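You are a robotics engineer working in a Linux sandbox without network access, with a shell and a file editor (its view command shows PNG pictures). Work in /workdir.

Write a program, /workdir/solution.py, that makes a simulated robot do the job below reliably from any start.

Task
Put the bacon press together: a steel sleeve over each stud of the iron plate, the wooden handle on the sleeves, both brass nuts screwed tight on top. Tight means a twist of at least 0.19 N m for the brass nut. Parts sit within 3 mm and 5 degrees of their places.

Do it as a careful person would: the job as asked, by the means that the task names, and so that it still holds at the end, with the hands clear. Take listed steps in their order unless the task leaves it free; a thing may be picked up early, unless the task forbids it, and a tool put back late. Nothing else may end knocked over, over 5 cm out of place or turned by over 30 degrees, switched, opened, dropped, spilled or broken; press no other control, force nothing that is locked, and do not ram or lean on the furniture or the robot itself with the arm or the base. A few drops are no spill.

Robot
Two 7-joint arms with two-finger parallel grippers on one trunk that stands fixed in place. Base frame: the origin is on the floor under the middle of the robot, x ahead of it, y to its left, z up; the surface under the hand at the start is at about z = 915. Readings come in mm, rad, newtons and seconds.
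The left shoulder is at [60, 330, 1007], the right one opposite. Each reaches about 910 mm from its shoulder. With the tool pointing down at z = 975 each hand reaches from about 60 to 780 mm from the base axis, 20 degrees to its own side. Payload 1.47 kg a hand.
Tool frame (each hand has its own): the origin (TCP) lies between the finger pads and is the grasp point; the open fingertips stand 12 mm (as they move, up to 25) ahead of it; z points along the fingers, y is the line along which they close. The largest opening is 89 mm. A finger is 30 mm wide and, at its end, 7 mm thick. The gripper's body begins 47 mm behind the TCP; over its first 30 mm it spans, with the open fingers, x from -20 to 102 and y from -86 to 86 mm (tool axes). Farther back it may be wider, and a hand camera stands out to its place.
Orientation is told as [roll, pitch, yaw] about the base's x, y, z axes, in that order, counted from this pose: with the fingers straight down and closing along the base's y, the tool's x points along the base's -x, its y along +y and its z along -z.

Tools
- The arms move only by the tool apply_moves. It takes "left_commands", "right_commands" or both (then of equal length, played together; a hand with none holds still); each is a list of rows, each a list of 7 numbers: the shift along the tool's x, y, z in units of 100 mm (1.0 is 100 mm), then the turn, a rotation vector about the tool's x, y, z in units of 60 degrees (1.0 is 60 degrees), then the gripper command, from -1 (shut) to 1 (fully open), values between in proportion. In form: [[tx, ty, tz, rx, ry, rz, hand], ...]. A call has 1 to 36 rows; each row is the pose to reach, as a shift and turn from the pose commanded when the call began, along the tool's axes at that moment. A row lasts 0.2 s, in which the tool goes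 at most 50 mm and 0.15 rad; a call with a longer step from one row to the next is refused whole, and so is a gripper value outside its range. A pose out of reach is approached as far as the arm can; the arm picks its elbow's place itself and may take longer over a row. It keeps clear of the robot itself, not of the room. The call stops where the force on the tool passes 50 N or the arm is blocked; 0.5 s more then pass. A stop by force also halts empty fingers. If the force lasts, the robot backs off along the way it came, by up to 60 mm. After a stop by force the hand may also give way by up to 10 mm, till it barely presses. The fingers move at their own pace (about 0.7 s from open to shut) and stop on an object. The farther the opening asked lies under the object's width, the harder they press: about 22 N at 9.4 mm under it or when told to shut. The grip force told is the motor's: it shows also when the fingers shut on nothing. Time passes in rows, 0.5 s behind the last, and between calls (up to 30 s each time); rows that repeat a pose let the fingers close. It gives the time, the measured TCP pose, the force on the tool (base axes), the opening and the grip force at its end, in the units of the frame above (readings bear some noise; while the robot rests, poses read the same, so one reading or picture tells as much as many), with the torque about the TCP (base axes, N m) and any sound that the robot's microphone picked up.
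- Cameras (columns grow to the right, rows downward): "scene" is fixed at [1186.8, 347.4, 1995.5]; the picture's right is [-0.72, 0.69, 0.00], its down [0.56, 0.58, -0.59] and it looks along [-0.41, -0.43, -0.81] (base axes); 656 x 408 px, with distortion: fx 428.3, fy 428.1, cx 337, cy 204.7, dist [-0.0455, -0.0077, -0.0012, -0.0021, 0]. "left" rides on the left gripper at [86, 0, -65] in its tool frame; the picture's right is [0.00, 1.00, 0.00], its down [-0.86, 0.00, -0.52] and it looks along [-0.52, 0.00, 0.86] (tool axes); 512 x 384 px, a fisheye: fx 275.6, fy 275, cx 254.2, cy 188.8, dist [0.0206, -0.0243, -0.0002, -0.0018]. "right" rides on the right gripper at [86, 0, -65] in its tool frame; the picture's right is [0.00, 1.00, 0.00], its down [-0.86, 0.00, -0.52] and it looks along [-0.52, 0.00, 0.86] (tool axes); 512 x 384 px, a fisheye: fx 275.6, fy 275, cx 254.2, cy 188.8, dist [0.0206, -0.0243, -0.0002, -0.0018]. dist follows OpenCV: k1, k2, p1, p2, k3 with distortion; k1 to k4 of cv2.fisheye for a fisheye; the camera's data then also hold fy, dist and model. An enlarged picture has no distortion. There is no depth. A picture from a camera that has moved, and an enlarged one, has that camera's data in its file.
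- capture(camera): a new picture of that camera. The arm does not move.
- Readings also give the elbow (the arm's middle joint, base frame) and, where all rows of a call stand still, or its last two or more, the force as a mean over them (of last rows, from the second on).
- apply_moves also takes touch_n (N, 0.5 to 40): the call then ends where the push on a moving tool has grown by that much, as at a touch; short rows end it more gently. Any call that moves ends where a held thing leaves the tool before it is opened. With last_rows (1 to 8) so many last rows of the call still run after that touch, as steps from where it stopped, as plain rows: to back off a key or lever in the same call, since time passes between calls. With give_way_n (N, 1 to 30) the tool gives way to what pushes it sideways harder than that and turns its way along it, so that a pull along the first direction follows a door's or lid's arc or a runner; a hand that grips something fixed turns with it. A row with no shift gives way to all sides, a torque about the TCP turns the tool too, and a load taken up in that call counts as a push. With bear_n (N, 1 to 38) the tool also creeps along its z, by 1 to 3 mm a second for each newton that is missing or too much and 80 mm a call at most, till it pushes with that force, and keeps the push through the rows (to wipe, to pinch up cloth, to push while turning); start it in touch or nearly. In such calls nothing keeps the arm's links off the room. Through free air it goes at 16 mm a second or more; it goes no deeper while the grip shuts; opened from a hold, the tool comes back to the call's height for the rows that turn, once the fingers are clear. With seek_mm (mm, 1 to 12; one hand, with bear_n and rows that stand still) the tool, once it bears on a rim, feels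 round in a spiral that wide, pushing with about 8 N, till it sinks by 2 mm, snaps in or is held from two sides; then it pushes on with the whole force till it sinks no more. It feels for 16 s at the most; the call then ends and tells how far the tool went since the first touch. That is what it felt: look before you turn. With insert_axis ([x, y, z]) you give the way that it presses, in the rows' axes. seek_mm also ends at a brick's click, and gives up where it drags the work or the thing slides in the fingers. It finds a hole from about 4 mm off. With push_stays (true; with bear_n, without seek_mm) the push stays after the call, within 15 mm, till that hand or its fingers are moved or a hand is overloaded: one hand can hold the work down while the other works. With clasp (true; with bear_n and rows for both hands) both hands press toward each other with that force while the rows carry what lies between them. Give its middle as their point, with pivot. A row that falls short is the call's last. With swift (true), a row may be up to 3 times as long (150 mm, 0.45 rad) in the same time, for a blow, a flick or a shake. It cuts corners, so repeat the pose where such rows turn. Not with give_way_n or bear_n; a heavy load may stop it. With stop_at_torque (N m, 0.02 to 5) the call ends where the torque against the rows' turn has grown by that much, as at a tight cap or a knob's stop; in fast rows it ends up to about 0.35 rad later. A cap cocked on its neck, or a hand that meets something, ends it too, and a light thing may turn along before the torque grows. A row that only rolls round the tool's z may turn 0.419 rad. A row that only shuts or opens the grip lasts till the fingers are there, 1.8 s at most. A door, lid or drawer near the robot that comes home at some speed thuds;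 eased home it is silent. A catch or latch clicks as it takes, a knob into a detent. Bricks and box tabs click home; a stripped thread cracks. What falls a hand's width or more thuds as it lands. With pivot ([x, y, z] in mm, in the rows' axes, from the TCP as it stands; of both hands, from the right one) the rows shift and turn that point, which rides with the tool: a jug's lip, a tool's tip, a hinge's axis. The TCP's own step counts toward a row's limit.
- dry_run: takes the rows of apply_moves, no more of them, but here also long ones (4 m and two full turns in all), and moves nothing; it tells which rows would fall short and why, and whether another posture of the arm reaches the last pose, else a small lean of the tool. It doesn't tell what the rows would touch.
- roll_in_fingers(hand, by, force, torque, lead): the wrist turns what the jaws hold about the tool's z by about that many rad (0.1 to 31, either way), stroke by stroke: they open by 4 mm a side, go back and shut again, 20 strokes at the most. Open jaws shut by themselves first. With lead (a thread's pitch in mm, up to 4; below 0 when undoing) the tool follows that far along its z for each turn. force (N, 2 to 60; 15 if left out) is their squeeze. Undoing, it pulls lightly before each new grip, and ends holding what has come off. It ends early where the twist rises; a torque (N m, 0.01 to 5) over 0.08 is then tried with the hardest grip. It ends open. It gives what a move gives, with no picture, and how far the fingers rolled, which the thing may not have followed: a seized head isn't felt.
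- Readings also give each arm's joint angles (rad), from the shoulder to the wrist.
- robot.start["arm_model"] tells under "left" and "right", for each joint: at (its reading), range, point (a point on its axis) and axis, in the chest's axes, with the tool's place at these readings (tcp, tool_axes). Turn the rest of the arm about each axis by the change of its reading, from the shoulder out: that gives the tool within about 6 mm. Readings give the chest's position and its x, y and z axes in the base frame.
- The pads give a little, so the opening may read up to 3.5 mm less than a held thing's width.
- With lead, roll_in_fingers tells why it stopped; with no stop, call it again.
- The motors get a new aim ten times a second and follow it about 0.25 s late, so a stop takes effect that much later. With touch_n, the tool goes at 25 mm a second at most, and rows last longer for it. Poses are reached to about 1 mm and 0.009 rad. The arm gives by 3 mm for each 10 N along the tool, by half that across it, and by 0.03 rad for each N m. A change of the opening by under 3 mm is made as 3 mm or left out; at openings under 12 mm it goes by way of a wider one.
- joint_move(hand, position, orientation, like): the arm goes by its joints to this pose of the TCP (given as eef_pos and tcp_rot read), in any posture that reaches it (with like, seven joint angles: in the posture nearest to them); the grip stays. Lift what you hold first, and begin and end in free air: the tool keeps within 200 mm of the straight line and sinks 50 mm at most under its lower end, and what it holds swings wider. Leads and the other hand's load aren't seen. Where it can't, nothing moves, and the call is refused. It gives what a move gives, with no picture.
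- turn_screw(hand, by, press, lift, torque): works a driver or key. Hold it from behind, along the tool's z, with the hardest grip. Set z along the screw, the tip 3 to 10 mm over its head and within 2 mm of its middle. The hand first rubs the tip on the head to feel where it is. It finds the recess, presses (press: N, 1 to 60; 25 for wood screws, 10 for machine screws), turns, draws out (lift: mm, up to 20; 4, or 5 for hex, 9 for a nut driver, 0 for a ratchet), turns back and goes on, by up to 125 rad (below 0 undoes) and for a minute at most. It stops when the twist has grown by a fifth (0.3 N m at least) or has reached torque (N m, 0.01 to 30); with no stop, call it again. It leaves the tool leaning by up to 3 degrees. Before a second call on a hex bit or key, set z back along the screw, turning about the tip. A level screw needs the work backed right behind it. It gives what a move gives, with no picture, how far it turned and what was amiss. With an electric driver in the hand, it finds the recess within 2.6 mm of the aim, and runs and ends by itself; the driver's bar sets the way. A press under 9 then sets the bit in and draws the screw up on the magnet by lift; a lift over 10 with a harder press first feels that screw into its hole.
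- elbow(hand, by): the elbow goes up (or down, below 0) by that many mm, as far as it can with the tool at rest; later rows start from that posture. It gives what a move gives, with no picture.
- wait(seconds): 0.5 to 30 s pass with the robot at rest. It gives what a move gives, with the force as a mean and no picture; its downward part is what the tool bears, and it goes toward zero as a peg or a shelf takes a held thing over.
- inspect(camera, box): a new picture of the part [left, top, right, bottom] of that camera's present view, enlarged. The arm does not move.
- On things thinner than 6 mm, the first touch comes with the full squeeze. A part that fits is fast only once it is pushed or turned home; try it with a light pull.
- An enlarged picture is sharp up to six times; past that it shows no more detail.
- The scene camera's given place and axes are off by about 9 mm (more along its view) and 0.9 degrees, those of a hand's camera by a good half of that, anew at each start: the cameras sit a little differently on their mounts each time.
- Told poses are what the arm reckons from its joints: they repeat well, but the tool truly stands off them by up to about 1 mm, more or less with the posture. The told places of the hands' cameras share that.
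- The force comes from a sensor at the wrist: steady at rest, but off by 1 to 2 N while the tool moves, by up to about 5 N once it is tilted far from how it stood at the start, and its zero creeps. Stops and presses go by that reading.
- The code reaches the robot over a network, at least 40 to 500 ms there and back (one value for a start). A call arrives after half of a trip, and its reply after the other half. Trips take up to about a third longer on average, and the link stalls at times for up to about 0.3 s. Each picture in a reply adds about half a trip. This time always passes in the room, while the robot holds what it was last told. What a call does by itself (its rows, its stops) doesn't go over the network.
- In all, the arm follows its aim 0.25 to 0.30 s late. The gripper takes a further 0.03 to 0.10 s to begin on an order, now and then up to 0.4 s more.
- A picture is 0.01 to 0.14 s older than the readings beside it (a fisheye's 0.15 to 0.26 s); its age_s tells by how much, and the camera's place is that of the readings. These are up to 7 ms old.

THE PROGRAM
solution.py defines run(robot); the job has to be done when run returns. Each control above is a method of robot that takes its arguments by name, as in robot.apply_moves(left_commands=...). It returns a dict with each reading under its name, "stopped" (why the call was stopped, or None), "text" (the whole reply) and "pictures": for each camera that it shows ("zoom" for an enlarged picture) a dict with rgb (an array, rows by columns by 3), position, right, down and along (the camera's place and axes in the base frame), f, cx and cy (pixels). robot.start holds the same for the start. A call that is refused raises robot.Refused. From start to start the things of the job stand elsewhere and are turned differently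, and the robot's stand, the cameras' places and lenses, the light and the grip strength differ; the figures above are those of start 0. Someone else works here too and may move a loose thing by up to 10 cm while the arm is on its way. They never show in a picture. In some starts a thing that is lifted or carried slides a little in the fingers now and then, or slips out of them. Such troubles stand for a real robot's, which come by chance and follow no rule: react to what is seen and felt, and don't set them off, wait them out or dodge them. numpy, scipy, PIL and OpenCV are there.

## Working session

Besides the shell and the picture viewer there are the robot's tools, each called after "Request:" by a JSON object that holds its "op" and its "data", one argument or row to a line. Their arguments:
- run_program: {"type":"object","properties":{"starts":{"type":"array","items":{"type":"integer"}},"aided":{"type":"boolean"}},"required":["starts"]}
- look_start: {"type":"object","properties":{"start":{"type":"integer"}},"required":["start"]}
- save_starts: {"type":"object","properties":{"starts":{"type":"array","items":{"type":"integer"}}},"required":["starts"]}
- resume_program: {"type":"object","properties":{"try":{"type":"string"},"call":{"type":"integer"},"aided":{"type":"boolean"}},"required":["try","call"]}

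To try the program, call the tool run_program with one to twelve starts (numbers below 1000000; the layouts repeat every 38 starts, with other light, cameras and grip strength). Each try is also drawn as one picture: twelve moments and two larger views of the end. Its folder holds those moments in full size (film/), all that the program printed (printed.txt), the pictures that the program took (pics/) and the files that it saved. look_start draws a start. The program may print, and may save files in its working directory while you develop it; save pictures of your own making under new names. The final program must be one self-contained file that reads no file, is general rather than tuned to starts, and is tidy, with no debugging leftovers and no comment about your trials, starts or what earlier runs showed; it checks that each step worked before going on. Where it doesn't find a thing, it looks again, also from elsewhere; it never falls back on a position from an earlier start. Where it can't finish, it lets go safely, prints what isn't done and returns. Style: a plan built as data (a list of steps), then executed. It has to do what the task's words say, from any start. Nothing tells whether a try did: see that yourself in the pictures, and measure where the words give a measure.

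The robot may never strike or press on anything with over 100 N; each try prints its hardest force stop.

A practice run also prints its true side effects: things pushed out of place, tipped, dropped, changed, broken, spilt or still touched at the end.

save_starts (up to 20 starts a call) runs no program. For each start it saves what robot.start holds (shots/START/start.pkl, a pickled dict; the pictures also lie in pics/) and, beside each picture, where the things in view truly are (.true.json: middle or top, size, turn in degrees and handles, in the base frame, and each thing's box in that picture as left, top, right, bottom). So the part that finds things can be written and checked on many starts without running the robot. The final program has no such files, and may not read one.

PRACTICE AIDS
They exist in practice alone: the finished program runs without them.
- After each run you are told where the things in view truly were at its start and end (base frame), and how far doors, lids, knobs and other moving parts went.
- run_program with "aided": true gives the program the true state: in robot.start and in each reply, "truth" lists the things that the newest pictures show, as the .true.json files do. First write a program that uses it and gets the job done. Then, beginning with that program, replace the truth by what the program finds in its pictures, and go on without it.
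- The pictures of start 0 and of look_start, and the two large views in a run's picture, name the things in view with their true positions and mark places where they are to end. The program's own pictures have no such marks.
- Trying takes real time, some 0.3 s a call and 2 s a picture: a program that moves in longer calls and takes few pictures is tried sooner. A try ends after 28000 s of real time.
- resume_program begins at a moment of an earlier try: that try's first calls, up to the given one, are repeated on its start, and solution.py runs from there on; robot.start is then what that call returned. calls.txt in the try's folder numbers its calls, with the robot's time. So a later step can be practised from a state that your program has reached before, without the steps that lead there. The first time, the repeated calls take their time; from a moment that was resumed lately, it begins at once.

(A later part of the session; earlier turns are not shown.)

```bash
cd /workdir && grep -v -E '^ *[0-9]+ +(seat (handle|sleeve|nut)|specks|loose|plate|survey) ' runs/018_start10/log.txt | awk '/put the handle on/{p=1} p' | grep -v -E "mv . [0-9]+ \{\} \[[ 0-9.-]+ 1(1[4-9][0-9])\.[0-9 ]*\]" | cut -c1-260 | sed 's/  */ /g' | head -120
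```

```text
 713 == put the handle on the sleeves
 713 choose handle cost 0.6 left [455.22 160.95 924. ] hd 87 lean 0.0 -> [472.63 -21.39 971. ] 89
 717 mv l 12 {} [ 454.8 159.9 1035.5] w 45.5 F [ 0. 0.2 -0.3] T [-0.03 0.02 0. ] None
 719 hover [456.02 160.32 924. ] 2.14
 721 mv l 4 {} [455.3 160.7 966.5] w 45.5 F [-0.1 0.3 -0.4] T [-0.04 0.04 0. ] None
 725 mv l 11 {'touch_n': 4.0} [456.7 160.4 943.2] w 45.5 F [-0.3 0.2 -0.6] T [-0.05 -0.02 0.01] None
 728 mv l 5 {} [456.7 160.4 943.3] w 28.0 F [-0.1 0.2 -0.4] T [-0.07 0. 0.01] None
 729 gripped [ 1.7 -0.32 0. ] 1.26
 732 mv l 6 {} [ 456.3 160. 1034.6] w 28.0 F [ 0.2 0.1 -1.2] T [-0.02 0.04 0.01] None
 736 mv l 7 {} [ 436. 4.6 1033.4] w 28.0 F [-0.1 0. -0.9] T [-0.01 0.02 0.01] None
 739 studs [-0.47 2.06 0. ] 1.07
 741 hold [-0.62 -0.14 -0. ] 1.51 1.26
 742 slid [-2.21 -0.15 2.07] [-0. -0.38 -0. ] 1.88
 745 mv l 4 {} [ 470.9 -20.4 1026.5] w 28.0 F [ 0. 0. -1.1] T [-0.02 0.02 0.01] None
 746 mv l 2 {} [ 471.6 -21.2 1026.5] w 28.0 F [-0.1 0.1 -1. ] T [-0.02 0. 0.01] None
 748 mv l 2 {} [ 471. -21.9 1026.3] w 28.0 F [ 0.1 0.1 -0.9] T [-0.02 0.03 0.01] None
 750 mv l 2 {} [ 470.7 -20.6 1025.9] w 28.0 F [-0.2 0.2 -1. ] T [-0.05 0. 0.01] None
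 755 mv l 12 {'touch_n': 4.0} [ 470.6 -20.7 1020.8] w 28.0 F [-0.1 -0.2 -0.1] T [0.02 0.02 0.02] stopped in row 11 (left hand): the force on the tool changed by as much as was asked; the commanded pose now lies on the row's line, as far along as the tool g
 768 mv l 3 {'bear_n': 6.0, 'seek_mm': 2.5, 'insert_axis': [-0.011999712002073594, -0.0009999278342093382, 0.9999275009000372]} [472.1 -20.1 989.8] w 28.0 F [-0.2 0.1 0.3] T [-0.05 -0.02 0.02] stopped in row 3 (left hand): it sank and bears again, or is 
 768 seat depth [ 1.13 0.95 -2.59]
 771 mv l 5 {} [472.1 -20.1 989.8] w 45.8 F [-0.3 -0.2 -0.3] T [ 0.01 -0.03 0.01] None
 772 mv l 4 {} [ 472.2 -19.6 1035.8] w 45.8 F [-0.2 0. -0.5] T [-0.01 0. 0. ] None
 818 == put the first nut on
 818 choose nut cost 0.5 right [ 394. -239.67 922.5 ] hd -150 lean 0.0 -> [470.67 -65.27 993. ] -131
 829 mv r 10 {} [ 393.7 -239.9 1035.1] w 44.1 F [-0.1 0. 0.3] T [0.01 0. 0. ] None
 830 hover [ 394.49 -239.43 922.5 ] 1.85
 834 mv r 4 {} [ 394.1 -239.7 962.8] w 44.1 F [0.2 0.2 0.6] T [-0.02 0.03 0. ] None
 837 mv r 9 {'touch_n': 4.0} [ 394.6 -239.1 943.5] w 44.1 F [0.1 0. 0.3] T [0.01 0.02 0. ] None
 840 mv r 5 {} [ 394.6 -239.1 943.4] w 25.5 F [0. 0.2 0.3] T [0. 0.03 0. ] None
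 842 gripped [-0.96 -0.06 0. ] 1.68
 845 mv r 6 {} [ 394.4 -239.3 1008.4] w 0.0 F [ 0. -0.4 0.5] T [ 0.07 0.03 -0.01] stopped in row 4 (right hand): the held thing left the tool; the commanded pose is now the measured one
 845 PRINT put the first nut on: the nut slipped out of the right hand
 847 mv r 3 {} [ 394. -239.3 1035.7] w 0.0 F [0. 0. 0.5] T [0.02 0. 0. ] None
 903 choose nut cost 0.5 right [ 393.72 -238.47 922.5 ] hd -150 lean 0.0 -> [472.04 -65.52 993. ] -131
 912 mv r 10 {} [ 392.9 -237.7 1034.4] w 43.8 F [-0.1 -0.2 -0.1] T [0.04 0. 0.01] None
 914 hover [ 394.29 -238.58 922.5 ] 1.8
 916 mv r 4 {} [ 394.5 -239.1 963.6] w 43.8 F [ 0.1 -0.1 0.1] T [ 0.02 0.01 -0.01] None
 920 mv r 10 {'touch_n': 4.0} [ 394.3 -238.5 943.3] w 43.8 F [ 0. -0.1 0. ] T [0.01 0. 0. ] None
 924 mv r 5 {} [ 394.4 -238.5 943.4] w 25.2 F [-0.1 0. 0. ] T [ 0.01 -0.01 0. ] None
 925 gripped [-0.44 0.26 0. ] 1.66
 930 mv r 6 {} [ 393.4 -238.9 1034.4] w 25.2 F [ 0. 0. -0.2] T [0. 0. 0.] None
 935 mv r 7 {} [ 458.7 -81. 1034.2] w 25.2 F [ 0.1 0.1 -0.4] T [-0.01 0.02 0. ] None
 937 studs [0.75 3.92 0. ] 1.96
 939 hold [-0.51 -0.01 0. ] 1.56 1.66
 939 slid [ 0.86 0. -1.13] [ 0. 0.47 -0. ] 1.79
 942 mv r 3 {} [ 472.4 -61.9 1023. ] w 25.2 F [ 0.1 0. -0.3] T [0.01 0.02 0. ] None
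 945 mv r 2 {} [ 473.1 -62.9 1023.1] w 25.2 F [ 0.1 0.1 -0.2] T [-0.01 0.01 0. ] None
 947 mv r 2 {} [ 473.1 -61.6 1023.6] w 25.2 F [ 0.1 0.2 -0.2] T [-0.02 0. 0. ] None
 949 mv r 2 {} [ 472. -62.6 1023.4] w 25.2 F [-0.3 -0.1 -0.1] T [ 0.02 -0.04 0. ] None
 958 mv r 12 {'touch_n': 4.0} [ 473.5 -61.5 1014. ] w 25.2 F [0. 0.6 0.1] T [-0.08 -0.02 0.01] stopped in row 12 (right hand): the force on the tool changed by as much as was asked; the commanded pose now lies on the row's line, as far along as the tool 
 961 mv r 7 {'touch_n': 5.0} [ 473.5 -61.5 1014. ] w 25.2 F [0. 0.5 0.9] T [-0.08 -0.04 -0.02] stopped in row 6 (right hand): the force on the tool changed by as much as was asked; the commanded pose now lies on the row's line, as far along as the tool go
 961 seat depth [0.6 0.61 1.22]
 964 mv r 5 {} [ 473.5 -61.5 1014. ] w 44.4 F [-0.1 0.4 0.6] T [-0.06 -0.02 0. ] None
 966 mv r 3 {} [ 473.5 -61.7 1035.7] w 44.4 F [-0.3 -0.2 -0.2] T [ 0.04 -0.05 0.01] None
1006 == put the second nut on
1006 choose nut cost 1.6 right [ 699.13 -171.23 922.5 ] hd -180 lean 10.0 -> [473.32 24.3 993. ] -151
1017 mv r 14 {} [ 682.5 -173.4 1036.5] w 44.1 F [-0.1 0.3 0.1] T [-0.04 -0.01 -0.01] None
1019 hover [ 701.05 -169.28 922.5 ] 1.5
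1021 mv r 4 {} [ 694.7 -169.6 965.6] w 44.1 F [0. 0.1 0.3] T [ 0. 0.03 -0.01] None
1024 mv r 10 {'touch_n': 4.0} [ 698.4 -169. 945.1] w 43.8 F [-0.1 0.5 -0.2] T [-0.05 -0.02 -0.01] None
1028 mv r 5 {} [ 698.4 -169. 945.1] w 25.9 F [0. 0.5 0. ] T [-0.05 -0.01 0. ] None
1029 gripped [0.15 1.09 0. ] 1.96
1033 mv r 6 {} [ 698.4 -169.6 1035.7] w 25.9 F [-0.2 0.7 -0.6] T [-0.09 -0.03 -0.02] None
1039 mv r 12 {} [ 451.5 11.2 1036.7] w 25.9 F [-0.4 0. -0.5] T [ 0.01 -0.05 -0.01] None
1041 studs [1.69 4.19 0. ] 1.86
1043 hold [0.68 0.37 0.12] 1.65 1.96
1043 slid [ 1.57 0.35 -0.66] [-0. 0.1 0. ] 1.87
1045 mv r 3 {} [ 471.8 26.5 1025.3] w 25.9 F [-0.3 0.2 -0.3] T [-0.02 -0.04 -0.01] None
1047 mv r 2 {} [ 471.8 26.5 1025.1] w 25.9 F [-0.4 0.2 -0.2] T [-0.03 -0.04 -0.01] None
1049 mv r 2 {} [ 471.2 25.7 1024.7] w 25.9 F [-0.1 0.4 -0.4] T [-0.05 -0.01 -0.01] None
1051 mv r 2 {} [ 471.4 25.8 1025.7] w 25.9 F [-0.1 0.3 -0.5] T [-0.04 -0.01 -0.01] None
1058 mv r 13 {'touch_n': 4.0} [ 472. 26.3 1016.3] w 25.9 F [ 0.1 -0.1 0. ] T [0.04 0.01 0. ] stopped in row 13 (right hand): the force on the tool changed by as much as was asked; the commanded pose now lies on the row's line, as far along as the tool 
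1064 mv r 7 {'touch_n': 5.0} [ 472. 26.3 1016.3] w 25.9 F [ 0.2 -0.1 0.2] T [ 0.04 -0.01 -0.01] stopped in row 6 (right hand): the force on the tool changed by as much as was asked; the commanded pose now lies on the row's line, as far along as the tool
1064 seat depth [0.44 0.25 1.62]
1067 mv r 5 {} [ 472. 26.3 1016.3] w 44.1 F [ 0. -0.2 -0.1] T [ 0.04 0. -0.01] None
1070 mv r 3 {} [ 469.3 24.1 1037.1] w 44.1 F [-0.1 0.1 0.1] T [-0.01 0. -0.01] None
1091 == screw the first nut tight
1097 mv l 19 {} [ 428.3 78.2 1050.1] w 43.8 F [ 0.4 -0.1 -0.4] T [0. 0.05 0.01] None
1102 mv l 3 {} [ 470.8 23.6 1050.3] w 43.8 F [ 0. 0.4 -0.4] T [-0.08 0.02 0.01] None
1103 nut [474.31 25.05 993.18] [475.43 24.46 994.72] [-0.48 -0.02 0.52 0.01]
1105 mv l 3 {} [ 474.3 25.7 1031.5] w 43.8 F [ 0.1 0. -0.6] T [-0.02 0.03 0.01] None
1107 mv l 3 {} [ 474.4 24.2 1013.8] w 43.8 F [ 0.4 -0.1 -0.6] T [-0.01 0.05 0. ] None
1108 mv l 2 {} [ 474.9 25. 1013.7] w 43.8 F [ 0. 0. -0.5] T [-0.02 0.01 0.01] None
1111 mv l 2 {} [ 474.1 25.2 1013.5] w 43.8 F [ 0.1 0.1 -0.6] T [-0.02 0.02 0. ] None
1112 mv l 2 {} [ 474. 25.2 1013.5] w 43.8 F [ 0.3 0.1 -0.9] T [-0.02 0.05 0.01] None
1182 roll [ 473.4 27. 1012.5] t: 581.7
left_eef_pos: [473.4, 27.0, 1012.5]
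left_tcp_rot: [-0.014, -0.009, -0.326]
left_ft_force: [0.2, 0.1, -0.8]
left_mean force: [0.0, -0.01, -0.88]
left_torque: [-0.05, 0.04, -0.01]
left_grip_width: 38.5
left_finger_force: 0.1
left_joint angles: [2.587, -0.892, -1.41, 1.716, -0.874, 1.587, -2.239]
left_elbow: [277.2, 404.1, 1196.7]
right_eef_pos: [249.8, -419.2, 1171.2]
right_tcp_rot: [0.0, -
1267 roll [ 473.2 28.7 1011.2] t: 630.4
left_eef_pos: [473.2, 28.7, 1011.2]
left_tcp_rot: [-0.019, 0.014, 0.237]
left_ft_force: [0.0, 0.0, -0.7]
left_mean force: [-0.11, 0.11, -0.76]
left_torque: [-0.02, 0.0, 0.0]
left_grip_width: 38.5
left_finger_force: 0.1
left_joint angles: [2.553, -0.766, -1.487, 1.731, -0.749, 1.496, -1.752]
left_elbow: [256.0, 397.0, 1220.8]
right_eef_pos: [249.8, -419.2, 1171.2]
right_tcp_rot: [0.0, -0.0
1353 roll [ 476. 30.8 1010.7] t: 679.4
left_eef_pos: [476.0, 30.8, 1010.7]
left_tcp_rot: [-0.012, 0.03, 0.791]
left_ft_force: [0.1, 0.2, -0.8]
left_mean force: [0.1, 0.09, -0.83]
left_torque: [-0.05, 0.02, 0.01]
left_grip_width: 38.5
left_finger_force: 0.1
left_joint angles: [2.536, -0.667, -1.553, 1.74, -0.648, 1.428, -1.269]
left_elbow: [237.8, 390.0, 1238.0]
right_eef_pos: [249.8, -419.2, 1171.2]
```

View /workdir/runs/018_start10/film.png

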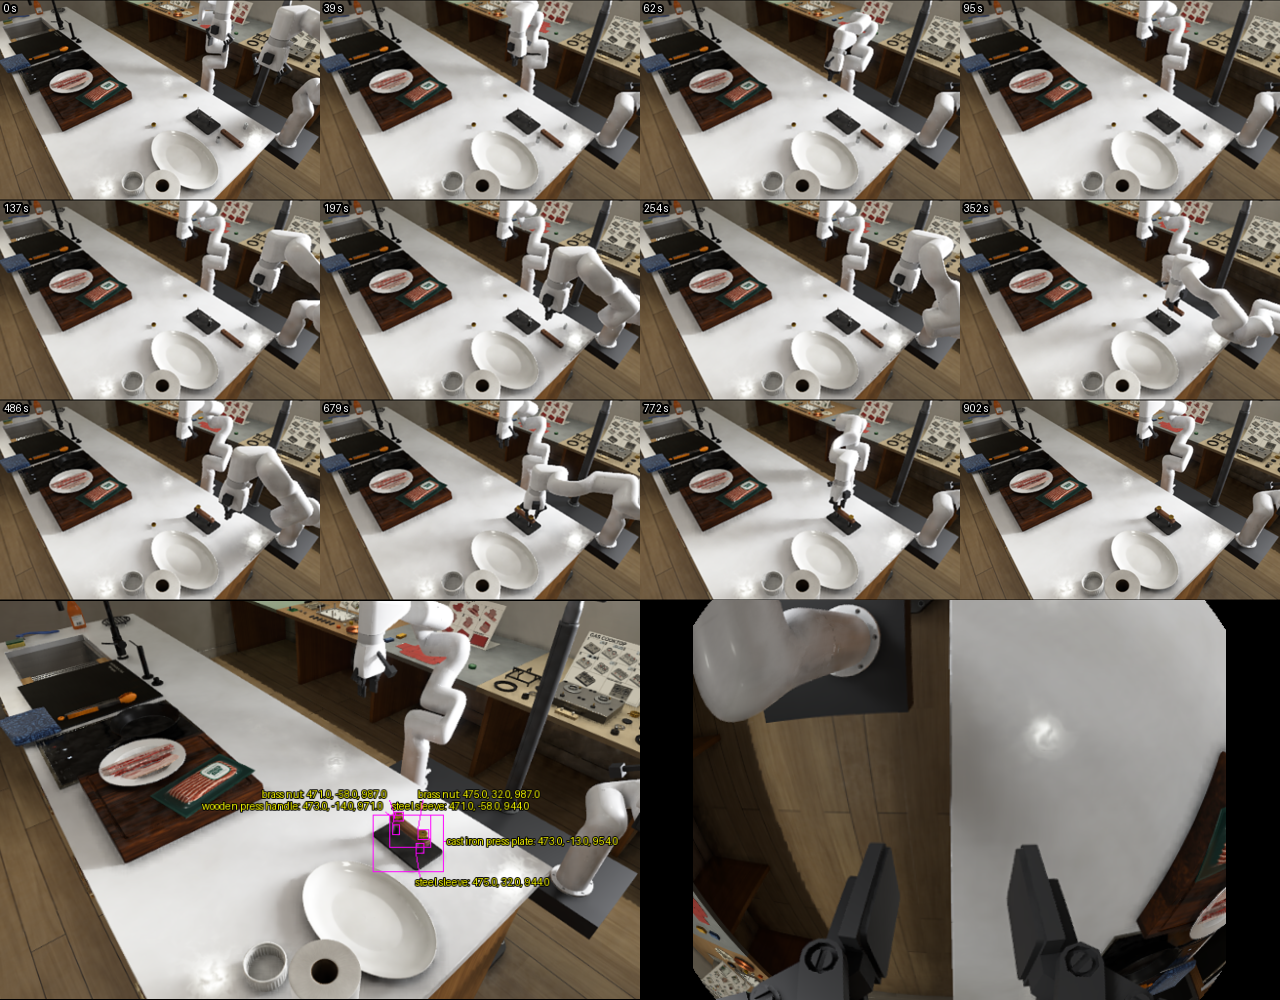

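```bash
cd /workdir && ls && wc -l src/*.py && cat src/a_base.py src/b_see.py
```

```text
dev
pics
runs
shots
solution.py
src
start0
  174 src/a_base.py
  172 src/b_see.py
  218 src/c_hand.py
  444 src/d_job.py
 1008 total
"""Put the bacon press together: a sleeve on each stud, the handle on the sleeves, both nuts tight.

Lengths are in mm and angles in degrees unless a name or a robot call says otherwise.
"""
from dataclasses import dataclass, replace
from typing import Callable

import cv2
import numpy as np
from scipy.optimize import least_squares, minimize
from scipy.spatial.transform import Rotation

UP = np.array([0.0, 0.0, 1.0])
DOWN = np.diag([-1.0, 1.0, -1.0])
COUNTER = 915.0
STUD_TIP = COUNTER + 77.0
STUD_OFFSET = 45.0
CLEAR = STUD_TIP + 14.0
FINGERTIP = 25.5
TWIST_WANTED = 0.25
SURE = 0.8
PLAIN = 1.2


class Mishap(Exception):
    """A step did not turn out as meant and may be tried again."""


# Geometry

def unit(vector):
    return vector / np.linalg.norm(vector)


def turn(vector):
    return Rotation.from_rotvec(vector).as_matrix()


def yawed(degrees):
    return turn(UP * np.radians(degrees))


def wrap(degrees):
    return (degrees + 180.0) % 360.0 - 180.0


def bearing(vector):
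    return np.degrees(np.arctan2(vector[1], vector[0]))


def apart(a, b):
    return np.hypot(a[0] - b[0], a[1] - b[1])


def tool_axes(heading, lean=0.0):
    """Tool axes for a heading about the vertical and a lean that lifts the camera's side."""
    return Rotation.from_euler("yz", [lean, heading], degrees=True).as_matrix() @ DOWN


# Outlines: rows of a point and a tangent, about a thing's middle, for an eye at a given place

def ring(radius, centre, count, start=0.0, sweep=360.0):
    angle = np.radians(start + sweep * (np.arange(count) + 0.5) / count)
    out = np.c_[np.cos(angle), np.sin(angle), 0 * angle]
    return np.c_[centre + radius * out, np.cross(UP, out)]


def line(first, last, count):
    return np.c_[np.linspace(first, last, count), np.tile(unit(np.subtract(last, first)), (count, 1))]


def flanks(radius, top, bottom, eye, count):
    side = yawed(bearing(eye))[:, 1] * radius
    return np.vstack([line(s + UP * top, s + UP * bottom, count) for s in (side, -side)])


def slab(length, width, height, corner, fillet, eye):
    """Silhouette of a block with round corners and edges."""
    x, y, pieces = length / 2 - corner, width / 2 - corner, []
    for quarter, (a, b) in enumerate([(1, 1), (-1, 1), (-1, -1), (1, -1)]):
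        pieces.append(ring(corner, (a * x, b * y, 0), 4, 90.0 * quarter, 90.0))
    for s in (1, -1):
        pieces.append(line([s * x, s * width / 2, 0], [-s * x, s * width / 2, 0], 18))
        pieces.append(line([s * length / 2, -s * y, 0], [s * length / 2, s * y, 0], int(18 * y / x) + 2))
    points, tangents = np.hsplit(np.vstack(pieces), 2)
    out = np.cross(tangents, UP)
    slant = np.arctan2(((eye - points) * out).sum(1), eye[2])[:, None]
    drop = np.sign(slant) * (height / 2 - fillet) + fillet * np.sin(slant)
    return np.c_[points + out * fillet * (np.cos(slant) - 1) - UP * drop, tangents]


def sleeve_outline(eye):
    rise = np.degrees(np.arctan2(eye[2] - 18.0, np.hypot(eye[0], eye[1])))
    pieces = [ring(8.5, UP * 18.0, 40)]
    if rise > 8.0:
        pieces += [ring(4.0, UP * 18.0, 20), ring(3.35, UP * 17.35, 20)]
    if rise < 75.0:
        pieces += [flanks(9.0, 16.0, -16.0, eye, 10), ring(9.0, UP * -17.5, 14, bearing(eye) - 80.0, 160.0)]
    return np.vstack(pieces)


def nut_outline(eye):
    rise = np.degrees(np.arctan2(eye[2] - 7.5, np.hypot(eye[0], eye[1])))
    if rise > 25.0:
        return np.vstack([ring(11.7, UP * 7.5, 44), ring(3.25, UP * 7.5, 26)])
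    return np.vstack([ring(11.7, UP * 7.5, 30, bearing(eye) + 90.0, 180.0), flanks(12.7, 6.0, -6.0, eye, 8),
                      ring(11.7, UP * -7.5, 30, bearing(eye) - 90.0, 180.0)])


def handle_outline(eye):
    holes = [ring(3.55, (s * STUD_OFFSET, 0, 9.0), 26) for s in (1, -1)]
    return np.vstack(holes + [slab(135.4, 28.3, 18.0, 8.9, 2.2, eye)])


def plate_outline(eye):
    return slab(177.0, 111.0, 8.0, 13.7, 3.0, eye)


def stud_outline(eye):
    return np.vstack([ring(1.96, 0 * UP, 24), flanks(3.04, -2.0, -11.0, eye, 8),
                      ring(3.04, UP * -1.5, 12, bearing(eye) + 90.0, 180.0),
                      ring(3.04, UP * -11.65, 12, bearing(eye) - 90.0, 180.0)])


def studs_outline(eye):
    offsets = [np.array([s * STUD_OFFSET, 0, 0, 0, 0, 0]) for s in (1, -1)]
    return np.vstack([stud_outline(eye - offset[:3]) + offset for offset in offsets])


@dataclass(frozen=True)
class Kind:
    name: str
    outline: Callable
    length: float
    width: float
    height: float
    count: int = 1
    seat: float = 0.0
    bite: float = 0.0

    @property
    def round(self):
        return self.length == self.width


PLATE = Kind("plate", plate_outline, 177.0, 111.0, 8.0)
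STUD = Kind("stud", stud_outline, 6.0, 6.0, 24.0)
STUDS = Kind("studs", studs_outline, 96.0, 6.0, 24.0)
SLEEVE = Kind("sleeve", sleeve_outline, 18.0, 18.0, 36.0, count=2, seat=COUNTER + 29.0, bite=20.0)
HANDLE = Kind("handle", handle_outline, 135.4, 28.0, 18.0, count=1, seat=COUNTER + 56.0, bite=15.5)
NUT = Kind("nut", nut_outline, 26.0, 26.0, 15.0, count=2, seat=COUNTER + 78.0, bite=12.5)
PARTS = (HANDLE, NUT, SLEEVE)


@dataclass(frozen=True, eq=False)
class Thing:
    """A thing's middle and axes (z along its hole), and how well a picture bore them out."""
    kind: Kind
    centre: np.ndarray
    axes: np.ndarray
    score: float = 0.0

    @property
    def upright(self):
        return abs(self.axes[2, 2]) > 0.7

    def cloud(self):
        """Points that fill its shape."""
        kind = self.kind
        spans = [np.linspace(-s / 2, s / 2, int(s / 9) + 2) for s in (kind.length, kind.width, kind.height)]
        points = np.stack(np.meshgrid(*spans), -1).reshape(-1, 3)
        if kind.round:
            points[:, :2] *= kind.width / 2 / np.maximum(np.hypot(points[:, :1], points[:, 1:2]), kind.width / 2)
        return self.centre + points @ self.axes.T


# Seeing

def sample(image, pixels):
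    pixels = pixels.astype(np.float32)
    return cv2.remap(image, pixels[..., 0], pixels[..., 1], cv2.INTER_LINEAR)


def shift(direction, span):
    """A freedom for View.fit: a twist that moves an outline by about 1 mm, and how far to search."""
    return np.r_[direction, 0.0, 0.0, 0.0], span


def spin(axis, radius, degrees):
    return np.r_[0.0, 0.0, 0.0, axis / radius], np.radians(degrees) * radius


def level(kind, span, degrees=0.0):
    """Freedoms of a thing that stands on a level surface."""
    shifts = [shift([1.0, 0.0, 0.0], span), shift([0.0, 1.0, 0.0], span)]
    return shifts if kind.round else shifts + [spin(UP, kind.length / 2.5, degrees)]


class View:
    """A picture together with the corrected place of its camera."""

    def __init__(self, picture, fix):
        self.lens, self.rgb, self.slopes = picture, picture["rgb"], {}
        self.correct(fix)

    def correct(self, fix):
        told = np.array([self.lens[key] for key in ("right", "down", "along")]).T
        self.place, self.axes = self.lens["position"] + told @ fix[:3], told @ turn(fix[3:])
        return self

    def project(self, points):
        return pixels_of((points - self.place) @ self.axes, self.lens)

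    def scale(self, point):
        return self.lens["f"] / np.linalg.norm(point - self.place)

    def edges(self, blur):
        """Structure tensor of the picture at a blur in pixels, and the level of its grain."""
        if blur not in self.slopes:
            image = cv2.GaussianBlur(np.log(self.rgb.astype(np.float32) + 20.0), (0, 0), blur)
            gx, gy = cv2.Sobel(image, -1, 1, 0), cv2.Sobel(image, -1, 0, 1)
            tensor = np.dstack([(gx * gx).sum(2), (gx * gy).sum(2), (gy * gy).sum(2)])
            grain = np.sqrt(np.median(tensor[..., 0] + tensor[..., 2]))
            self.slopes[blur] = tensor, 1.5 * grain + 0.03 / blur
        return self.slopes[blur]

    def agreement(self, points, tangents, blur):
        """How well the picture's edges run along the given lines (0: not at all)."""
        tensor, grain = self.edges(blur)
        pixels = self.project(points)
        way = self.project(points + 0.05 * tangents) - pixels
        x, y = np.moveaxis(way / (np.linalg.norm(way, axis=-1, keepdims=True) + 1e-9), -1, 0)
        xx, xy, yy = np.moveaxis(sample(tensor, pixels), -1, 0)
        along = np.maximum(xx * x * x + 2 * xy * x * y + yy * y * y, 0.0)
        across = np.maximum(xx + yy - along, 0.0)
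        return np.log((np.sqrt(across) + grain) / (np.sqrt(along) + grain)).mean(-1)

    def fit(self, thing, freedoms, coarse=0.6):
        """The thing, moved within its freedoms to where its outline best lies on the picture's edges."""
        outline = thing.kind.outline((self.place - thing.centre) @ thing.axes)
        points, tangents = outline[:, :3] @ thing.axes.T, outline[:, 3:] @ thing.axes.T
        twists, spans = (np.array(column) for column in zip(*freedoms))
        scale = self.scale(thing.centre)

        def score(amounts, blur):
            moves = np.atleast_2d(amounts) @ twists
            back = turn(-moves[:, 3:])
            return self.agreement(thing.centre + moves[:, None, :3] + points @ back, tangents @ back, blur)

        step = max(coarse, 1.0 / scale)
        blurs = sorted({round(max(scale * mm, 1.0), 1) for mm in (0.7 * coarse, 0.3 * coarse, 0.1)}, reverse=True)
        grid = np.meshgrid(*[step * np.arange(-(span // step), span // step + 1) for span in spans])
        grid = np.stack(grid, -1).reshape(-1, len(spans))
        scores = [score(batch, blurs[0]) for batch in np.array_split(grid, len(grid) // 1000 + 1)]
        best = grid[np.argmax(np.concatenate(scores))]
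        for blur in blurs:
            simplex = best + np.vstack([0 * best, np.eye(len(best)) * blur / scale])
            found = minimize(lambda a: np.maximum(np.abs(a) - spans - step, 0).sum() - score(a, blur)[0], best,
                             method="Nelder-Mead", options=dict(initial_simplex=simplex, xatol=0.02, fatol=1e-3))
            best = found.x
        move = best @ twists
        return Thing(thing.kind, thing.centre + move[:3], turn(move[3:]) @ thing.axes, -found.fun)


def pixels_of(local, lens):
    flat, depth = local[..., :2], local[..., 2:]
    if lens.get("model") == "fisheye":
        off = np.linalg.norm(flat, axis=-1, keepdims=True) + 1e-9
        angle = np.minimum(np.arctan2(off, depth), 1.35)
        flat = flat / off * angle * np.polyval(np.r_[lens["dist"][::-1], 1.0], angle ** 2)
    else:
        flat = flat / np.maximum(depth, 1.0)
    return flat * [lens["f"], lens.get("fy", lens["f"])] + [lens["cx"], lens["cy"]]


def recognise(view, kind, point, floor, span, coarse):
    """The best fit of a part near a sight line through a point, standing or fallen on its side."""
    def on_sight(height):
        return view.place + (point - view.place) * (view.place[2] - floor - height) / (view.place[2] - point[2])

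    standing = np.r_[on_sight(0.7 * kind.height)[:2], floor + kind.height / 2]
    fits = [view.fit(Thing(kind, standing, np.eye(3)), level(kind, span), coarse)]
    if fits[0].score < PLAIN:
        lying = on_sight(kind.width / 2)
        for yaw in bearing(view.place - lying) + np.arange(-82.5, 90.0, 15.0):
            guess = Thing(kind, lying, yawed(yaw) @ turn([0.0, np.pi / 2, 0.0]))
            fits.append(view.fit(guess, level(kind, span) + [spin(UP, 15.0, 4.0)], 1.5 * coarse))
    return max(fits, key=lambda thing: thing.score)


class Chart:
    """The counter from above, drawn from one picture, with the places where a part may lie."""
    PITCH = 2.0
    GROUND = np.stack(np.broadcast_arrays(np.arange(160.0, 900.0, PITCH)[:, None],
                                          np.arange(-600.0, 600.0, PITCH), COUNTER + 10.0), -1)

    def __init__(self, view, seen):
        colour = np.log(sample(view.rgb, view.project(self.GROUND)).astype(np.float32) + 8.0)
        light = colour.mean(2)
        low, high = np.percentile(light[seen], [70, 92])
        colour -= np.median(colour[seen & (light >= low) & (light <= high)], axis=0)
        self.light = colour.mean(2)
        red, green, blue = np.moveaxis(colour, -1, 0)
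        yellow = (green - blue > 0.56) & (red - green < 0.62 * (green - blue))
        self.masks = {NUT: seen & yellow, HANDLE: seen & (red - blue > 0.36) & ~yellow,
                      PLATE: seen & (self.light < -0.9) & (red - blue < 0.3)}
        white = self.shrunk(seen & (self.light > -0.55) & (red - blue < 0.25), 8.0)
        hull = np.zeros(seen.shape, np.uint8)
        if white.any():
            cv2.fillConvexPoly(hull, cv2.convexHull(cv2.findNonZero(white.astype(np.uint8))), 1)
        near = np.linalg.norm(self.GROUND[..., :2] - view.place[:2], axis=-1) < 420.0
        self.searched = self.shrunk(seen, 8.0) & near & ~self.shrunk(hull == 0, 25.0)
        self.bare = white & near & (np.hypot(*np.gradient(cv2.GaussianBlur(self.light, (0, 0), 1.0))) < 0.035)

    @classmethod
    def shrunk(cls, mask, distance):
        return cv2.distanceTransform(mask.astype(np.uint8), cv2.DIST_L2, 5) * cls.PITCH > distance

    def peaks(self, response, least, radius):
        """Cells where a response peaks, strongest first."""
        size = 2 * int(radius / self.PITCH) + 1
        top = response >= cv2.dilate(response, np.ones((size, size)))
        kept = []
        for cell in sorted(map(tuple, np.argwhere(top & self.searched & (response > least))), key=response.item)[::-1]:
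            if all(apart(cell, other) * self.PITCH > radius for other in kept):
                kept.append(cell)
        return kept

    def patches(self, kind):
        """Guesses for a kind of thing from its colour and size."""
        reach = int((kind.length / 2 + 30.0) / self.PITCH)
        offsets = np.moveaxis(np.mgrid[-reach:reach + 1, -reach:reach + 1], 0, -1) * self.PITCH
        yaws, responses = [0.0] if kind.round else np.arange(0.0, 180.0, 6.0), []
        for yaw in yaws:
            beyond = (np.abs(offsets @ yawed(yaw)[:2, :2]) - [kind.length / 2, kind.width / 2]).max(-1)
            inside, around = beyond < -2.0, (beyond > 6.0) & (beyond < 16.0)
            kernel = (inside / inside.sum() - 1.5 * around / around.sum()).astype(np.float32)
            responses.append(cv2.filter2D(self.masks[kind].astype(np.float32), -1, kernel))
        best = np.argmax(responses, axis=0)
        cells = self.peaks(np.max(responses, axis=0), 0.2 if kind.round else 0.4, kind.length * 0.8)
        return [Thing(kind, self.GROUND[cell], yawed(yaws[best[cell]])) for cell in cells[:kind.count + 2]]

    def specks(self):
        """Places of small things of any colour, plainest first."""
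        corners = cv2.cornerMinEigenVal(cv2.GaussianBlur(self.light, (0, 0), 0.8), 7)
        return [self.GROUND[cell] for cell in self.peaks(np.sqrt(np.maximum(corners, 0.0)), 0.012, 18.0)]
```

```bash
cd /workdir && cat src/c_hand.py
```

```text
# Moving

class Hand:
    """One arm with its gripper and camera."""

    def __init__(self, robot, side):
        self.robot, self.side = robot, side
        self.sign = 1.0 if side == "left" else -1.0
        self.shoulder = np.array([60.0, 330.0 * self.sign, 1007.0])
        self.grip, self.held, self.fix = 1.0, None, np.zeros(6)
        self.read(robot.start)
        self.lens = robot.start["pictures"][side]
        told = View(self.lens, self.fix)
        self.mount = (told.place - self.tcp) @ self.axes, self.axes.T @ told.axes

    def read(self, reply):
        self.tcp = np.array(reply[self.side + "_eef_pos"], float)
        self.axes = Rotation.from_euler("xyz", reply[self.side + "_tcp_rot"]).as_matrix() @ DOWN
        self.width = reply[self.side + "_grip_width"]
        self.force = np.array(reply[self.side + "_ft_force"], float)
        self.torque = np.array(reply[self.side + "_torque"], float)
        self.wrist = np.degrees(reply[self.side + "_joint angles"][6])
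        return reply

    def azimuth(self, point):
        return bearing(point - self.shoulder)

    def wrist_at(self, tcp, axes):
        """About where the last joint would stand in a pose."""
        return self.sign * wrap(bearing(axes[:, 1]) - 90.0 - self.azimuth(tcp) - 166.0 * self.sign)

    def slack(self, tcp, axes):
        """How much farther the arm could stretch in a pose; below 0 the pose is out of reach."""
        to_wrist = tcp - 247.0 * axes[:, 2] - self.shoulder
        along = to_wrist @ axes[:, 2]
        return 648.8 - np.hypot(along, np.linalg.norm(to_wrist - along * axes[:, 2]) - 76.0)

    def strain(self, poses):
        """A cost for a set of poses that grows near the arm's limits."""
        slack = min(self.slack(*pose) for pose in poses)
        wrist = max(abs(self.wrist_at(*pose)) for pose in poses)
        if slack < 2.0 or wrist > 148.0:
            return np.inf
        return max(0.0, 35.0 - slack) / 12.0 + (wrist / 130.0) ** 4

    def drawn_in(self, tcp, axes):
        """The nearest place toward the shoulder that is within easy reach."""
        inward = yawed(self.azimuth(tcp))[:, 0] * -5.0
        for _ in range(80):
            if self.slack(tcp, axes) > 12.0:
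                break
            tcp = tcp + inward
        return tcp

    def rows(self, rows, **options):
        commands = [[float(value) for value in (*row, self.grip)] for row in rows]
        reply = self.read(self.robot.apply_moves(**{self.side + "_commands": commands}, **options))
        note('   mv', self.side[0], len(rows), options, self.tcp, 'w', self.width, 'F', self.force, 'T', self.torque, reply['stopped'])  #D
        if self.held and self.width < self.held.kind.width - 6.0:
            name, self.held = self.held.kind.name, None
            raise Mishap(f"the {name} slipped out of the {self.side} hand")
        return reply["stopped"]

    def move(self, tcp, axes=None, opening=None, step=40.0, rest=1, **options):
        """Go straight to a pose; tells why the move was stopped, if it was."""
        if opening is not None:
            self.grip = np.clip(opening / 44.5 - 1.0, -1.0, 1.0)
        way = (tcp - self.tcp) @ self.axes
        swing = np.zeros(3) if axes is None else Rotation.from_matrix(self.axes.T @ axes).as_rotvec()
        count = int(np.clip(np.ceil(max(np.linalg.norm(way) / step, np.linalg.norm(swing) / 0.13)), 1, 36 - rest))
        last = np.r_[way / 100.0, swing / np.radians(60.0)]
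        return self.rows([last * min(row / count, 1.0) for row in range(1, count + rest + 1)], **options)

    def go(self, tcp, axes, **options):
        """Go through free air to a pose, turning the way that the wrist allows."""
        wrist = self.wrist + wrap(self.wrist_at(self.tcp, self.axes) - self.wrist)
        swing = self.sign * (self.wrist_at(tcp, axes) - wrist) + wrap(self.azimuth(tcp) - self.azimuth(self.tcp))
        legs = int(abs(swing) // 140.0) + 1
        for left in range(legs, 1, -1):
            if self.move(self.tcp + (tcp - self.tcp) / left, yawed(swing / legs) @ self.axes, rest=0, **options):
                raise Mishap(f"the {self.side} arm was stopped on its way")
        for _ in range(2):
            if self.move(tcp, axes, **options):
                raise Mishap(f"the {self.side} arm was stopped on its way")
            if np.linalg.norm(self.tcp - tcp) < 4.0 and np.abs(self.axes - axes).max() < 0.04:
                return
        raise Mishap(f"the {self.side} arm fell short of a pose")

    def settle(self, tcp, axes):
        """Go to a pose nearby and take out what is left of the arm's error."""
        self.go(tcp, axes, step=15.0)
        for _ in range(3):
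            if apart(self.tcp, tcp) < 0.25 and np.abs(self.axes - axes).max() < 0.004:
                break
            self.move(tcp, axes)

    def set_opening(self, opening):
        self.move(self.tcp, opening=opening, rest=4)

    def backed_off(self, tcp, axes):
        """The place behind a pose, along the tool, where the fingers pass over the studs."""
        lowest = tcp[2] + FINGERTIP * axes[2, 2] - 15.0 * abs(axes[2, 0])
        return tcp + axes[:, 2] * min(0.0, (CLEAR + 4.0 - lowest) / axes[2, 2])

    def withdraw(self):
        clear = self.backed_off(self.tcp, self.axes)
        if np.linalg.norm(clear - self.tcp) > 2.0:
            self.move(clear, step=20.0)

    def park(self):
        home = np.array([250.0, 420.0 * self.sign, 1170.0])
        if np.linalg.norm(self.tcp - home) > 10.0:
            self.withdraw()
            self.go(home, tool_axes(90.0 * self.sign))

    def capture(self):
        return View(self.robot.capture(camera=self.side)["pictures"][self.side], self.fix)

    def camera(self):
        place, axes = self.tcp + self.axes @ self.mount[0], self.axes @ self.mount[1]
        return place + axes @ self.fix[:3], axes @ turn(self.fix[3:])

    def look(self, thing, margin):
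        """An enlarged picture of a thing and a margin round it."""
        place, axes = self.camera()
        pixels = pixels_of((thing.cloud() - place) @ axes, self.lens)
        size = np.array(self.lens["rgb"].shape[1::-1]) - 1
        half = np.ptp(pixels, axis=0).max() / 2 + margin * self.lens["f"] / np.linalg.norm(thing.centre - place)
        half = int(np.clip(half, 36, size.min() // 2))
        middle = np.clip((pixels.min(0) + pixels.max(0)) / 2, half, size - half).astype(int)
        reply = self.robot.inspect(camera=self.side, box=[int(edge) for edge in (*(middle - half), *(middle + half))])
        return View(reply["pictures"]["zoom"], self.fix)

    def sees(self, points):
        """Which points are in the camera's picture and not behind the shut fingers."""
        place, axes = self.camera()
        middle = np.array(self.lens["rgb"].shape[1::-1]) / 2
        off = pixels_of((points - place) @ axes, self.lens) - middle
        framed = (np.abs(off) < middle - 4.0).all(-1) & (np.linalg.norm(off, axis=-1) < self.lens["f"])
        eye, sight = (place - self.tcp) @ self.axes, (points - place) @ self.axes
        share = (17.0 - eye[0]) / np.minimum(sight[..., 0], -1e-6)
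        y, z = eye[1] + share * sight[..., 1], eye[2] + share * sight[..., 2]
        hidden = (share < 1.0) & (z < 29.0) & (np.abs(y) < np.interp(z, [-36, -14, 12, 14], [90, 24, 20, 11]))
        return framed & ~hidden

    def take(self, thing):
        self.held = replace(thing, centre=(thing.centre - self.tcp) @ self.axes, axes=self.axes.T @ thing.axes)

    def load(self):
        """The held part in the base frame."""
        return replace(self.held, centre=self.tcp + self.axes @ self.held.centre, axes=self.axes @ self.held.axes)


# Choosing grips

@dataclass(frozen=True, eq=False)
class Grip:
    """A tool pose that takes a part, and the part as it then lies in the tool's frame."""
    tcp: np.ndarray
    axes: np.ndarray
    held: Thing
    lean: float


def pose_for(held, target):
    """The tool pose that brings a held part to a target."""
    axes = target.axes @ held.axes.T
    return target.centre - axes @ held.centre, axes


def carried(thing):
    """The thing at the height where it passes over the studs."""
    depth = (thing.kind.height if thing.upright else thing.kind.width) / 2
    return replace(thing, centre=np.r_[thing.centre[:2], max(CLEAR + depth, thing.centre[2])])


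def grip_on(part, heading, lean):
    kind, axes, slope = part.kind, tool_axes(heading, lean), np.sin(np.radians(abs(lean)))
    if part.upright:
        touch, final_lean = -0.2 * lean, lean
        rise = max(kind.height / 2 - kind.bite, 2.5 + (15.0 + touch) * slope - kind.height / 2)
    else:
        touch, final_lean, rise = -np.sign(lean) * (15.0 - (kind.width / 2 - 2.0) / slope), lean - 90.0 * np.sign(lean), 0.0
    tcp = part.centre + UP * rise - axes @ [touch, 0.0, FINGERTIP]
    return Grip(tcp, axes, Thing(kind, (part.centre - tcp) @ axes, tool_axes(0.0, final_lean).T), lean)


def grips_on(part):
    if not part.upright:
        headings, leans = bearing(part.axes[:, 2]) + np.array([0.0, 180.0]), (-28.0, 62.0)
    elif part.kind.round:
        headings, leans = np.arange(0.0, 360.0, 15.0), (0.0, 10.0, 20.0, 30.0)
    else:
        headings, leans = bearing(part.axes[:, 0]) + np.array([0.0, 180.0]), (0.0, 10.0, 20.0, 30.0)
    return [grip_on(part, heading, lean) for heading in headings for lean in leans]


def opening_for(kind):
    return kind.width + 18.0


def clearance(tcp, axes, opening, points):
    """Least distance between the gripper and some points."""
    gap = opening / 2
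    boxes = np.array([[-15, 15, gap + 8, 3, 26], [-15, 15, gap + 18, -20, 3], [-20, 20, gap + 42, -77, -20],
                      [20, 102, 35, -95, -47], [-45, 45, 66, -250, -77]])
    x, y, z = ((points - tcp) @ axes).T[:, :, None]
    beyond = [np.maximum(boxes[:, 0] - x, x - boxes[:, 1]), np.abs(y) - boxes[:, 2],
              np.maximum(boxes[:, 3] - z, z - boxes[:, 4])]
    return np.linalg.norm(np.maximum(beyond, 0.0), axis=0).min()


def crowding(tcp, axes, kind, obstacles):
    """A cost that grows as the open gripper comes near other things."""
    room = clearance(tcp, axes, opening_for(kind), obstacles)
    return max(0.0, 16.0 - room) / 3.0 + (0.0 if room > 2.0 else 20.0)
```

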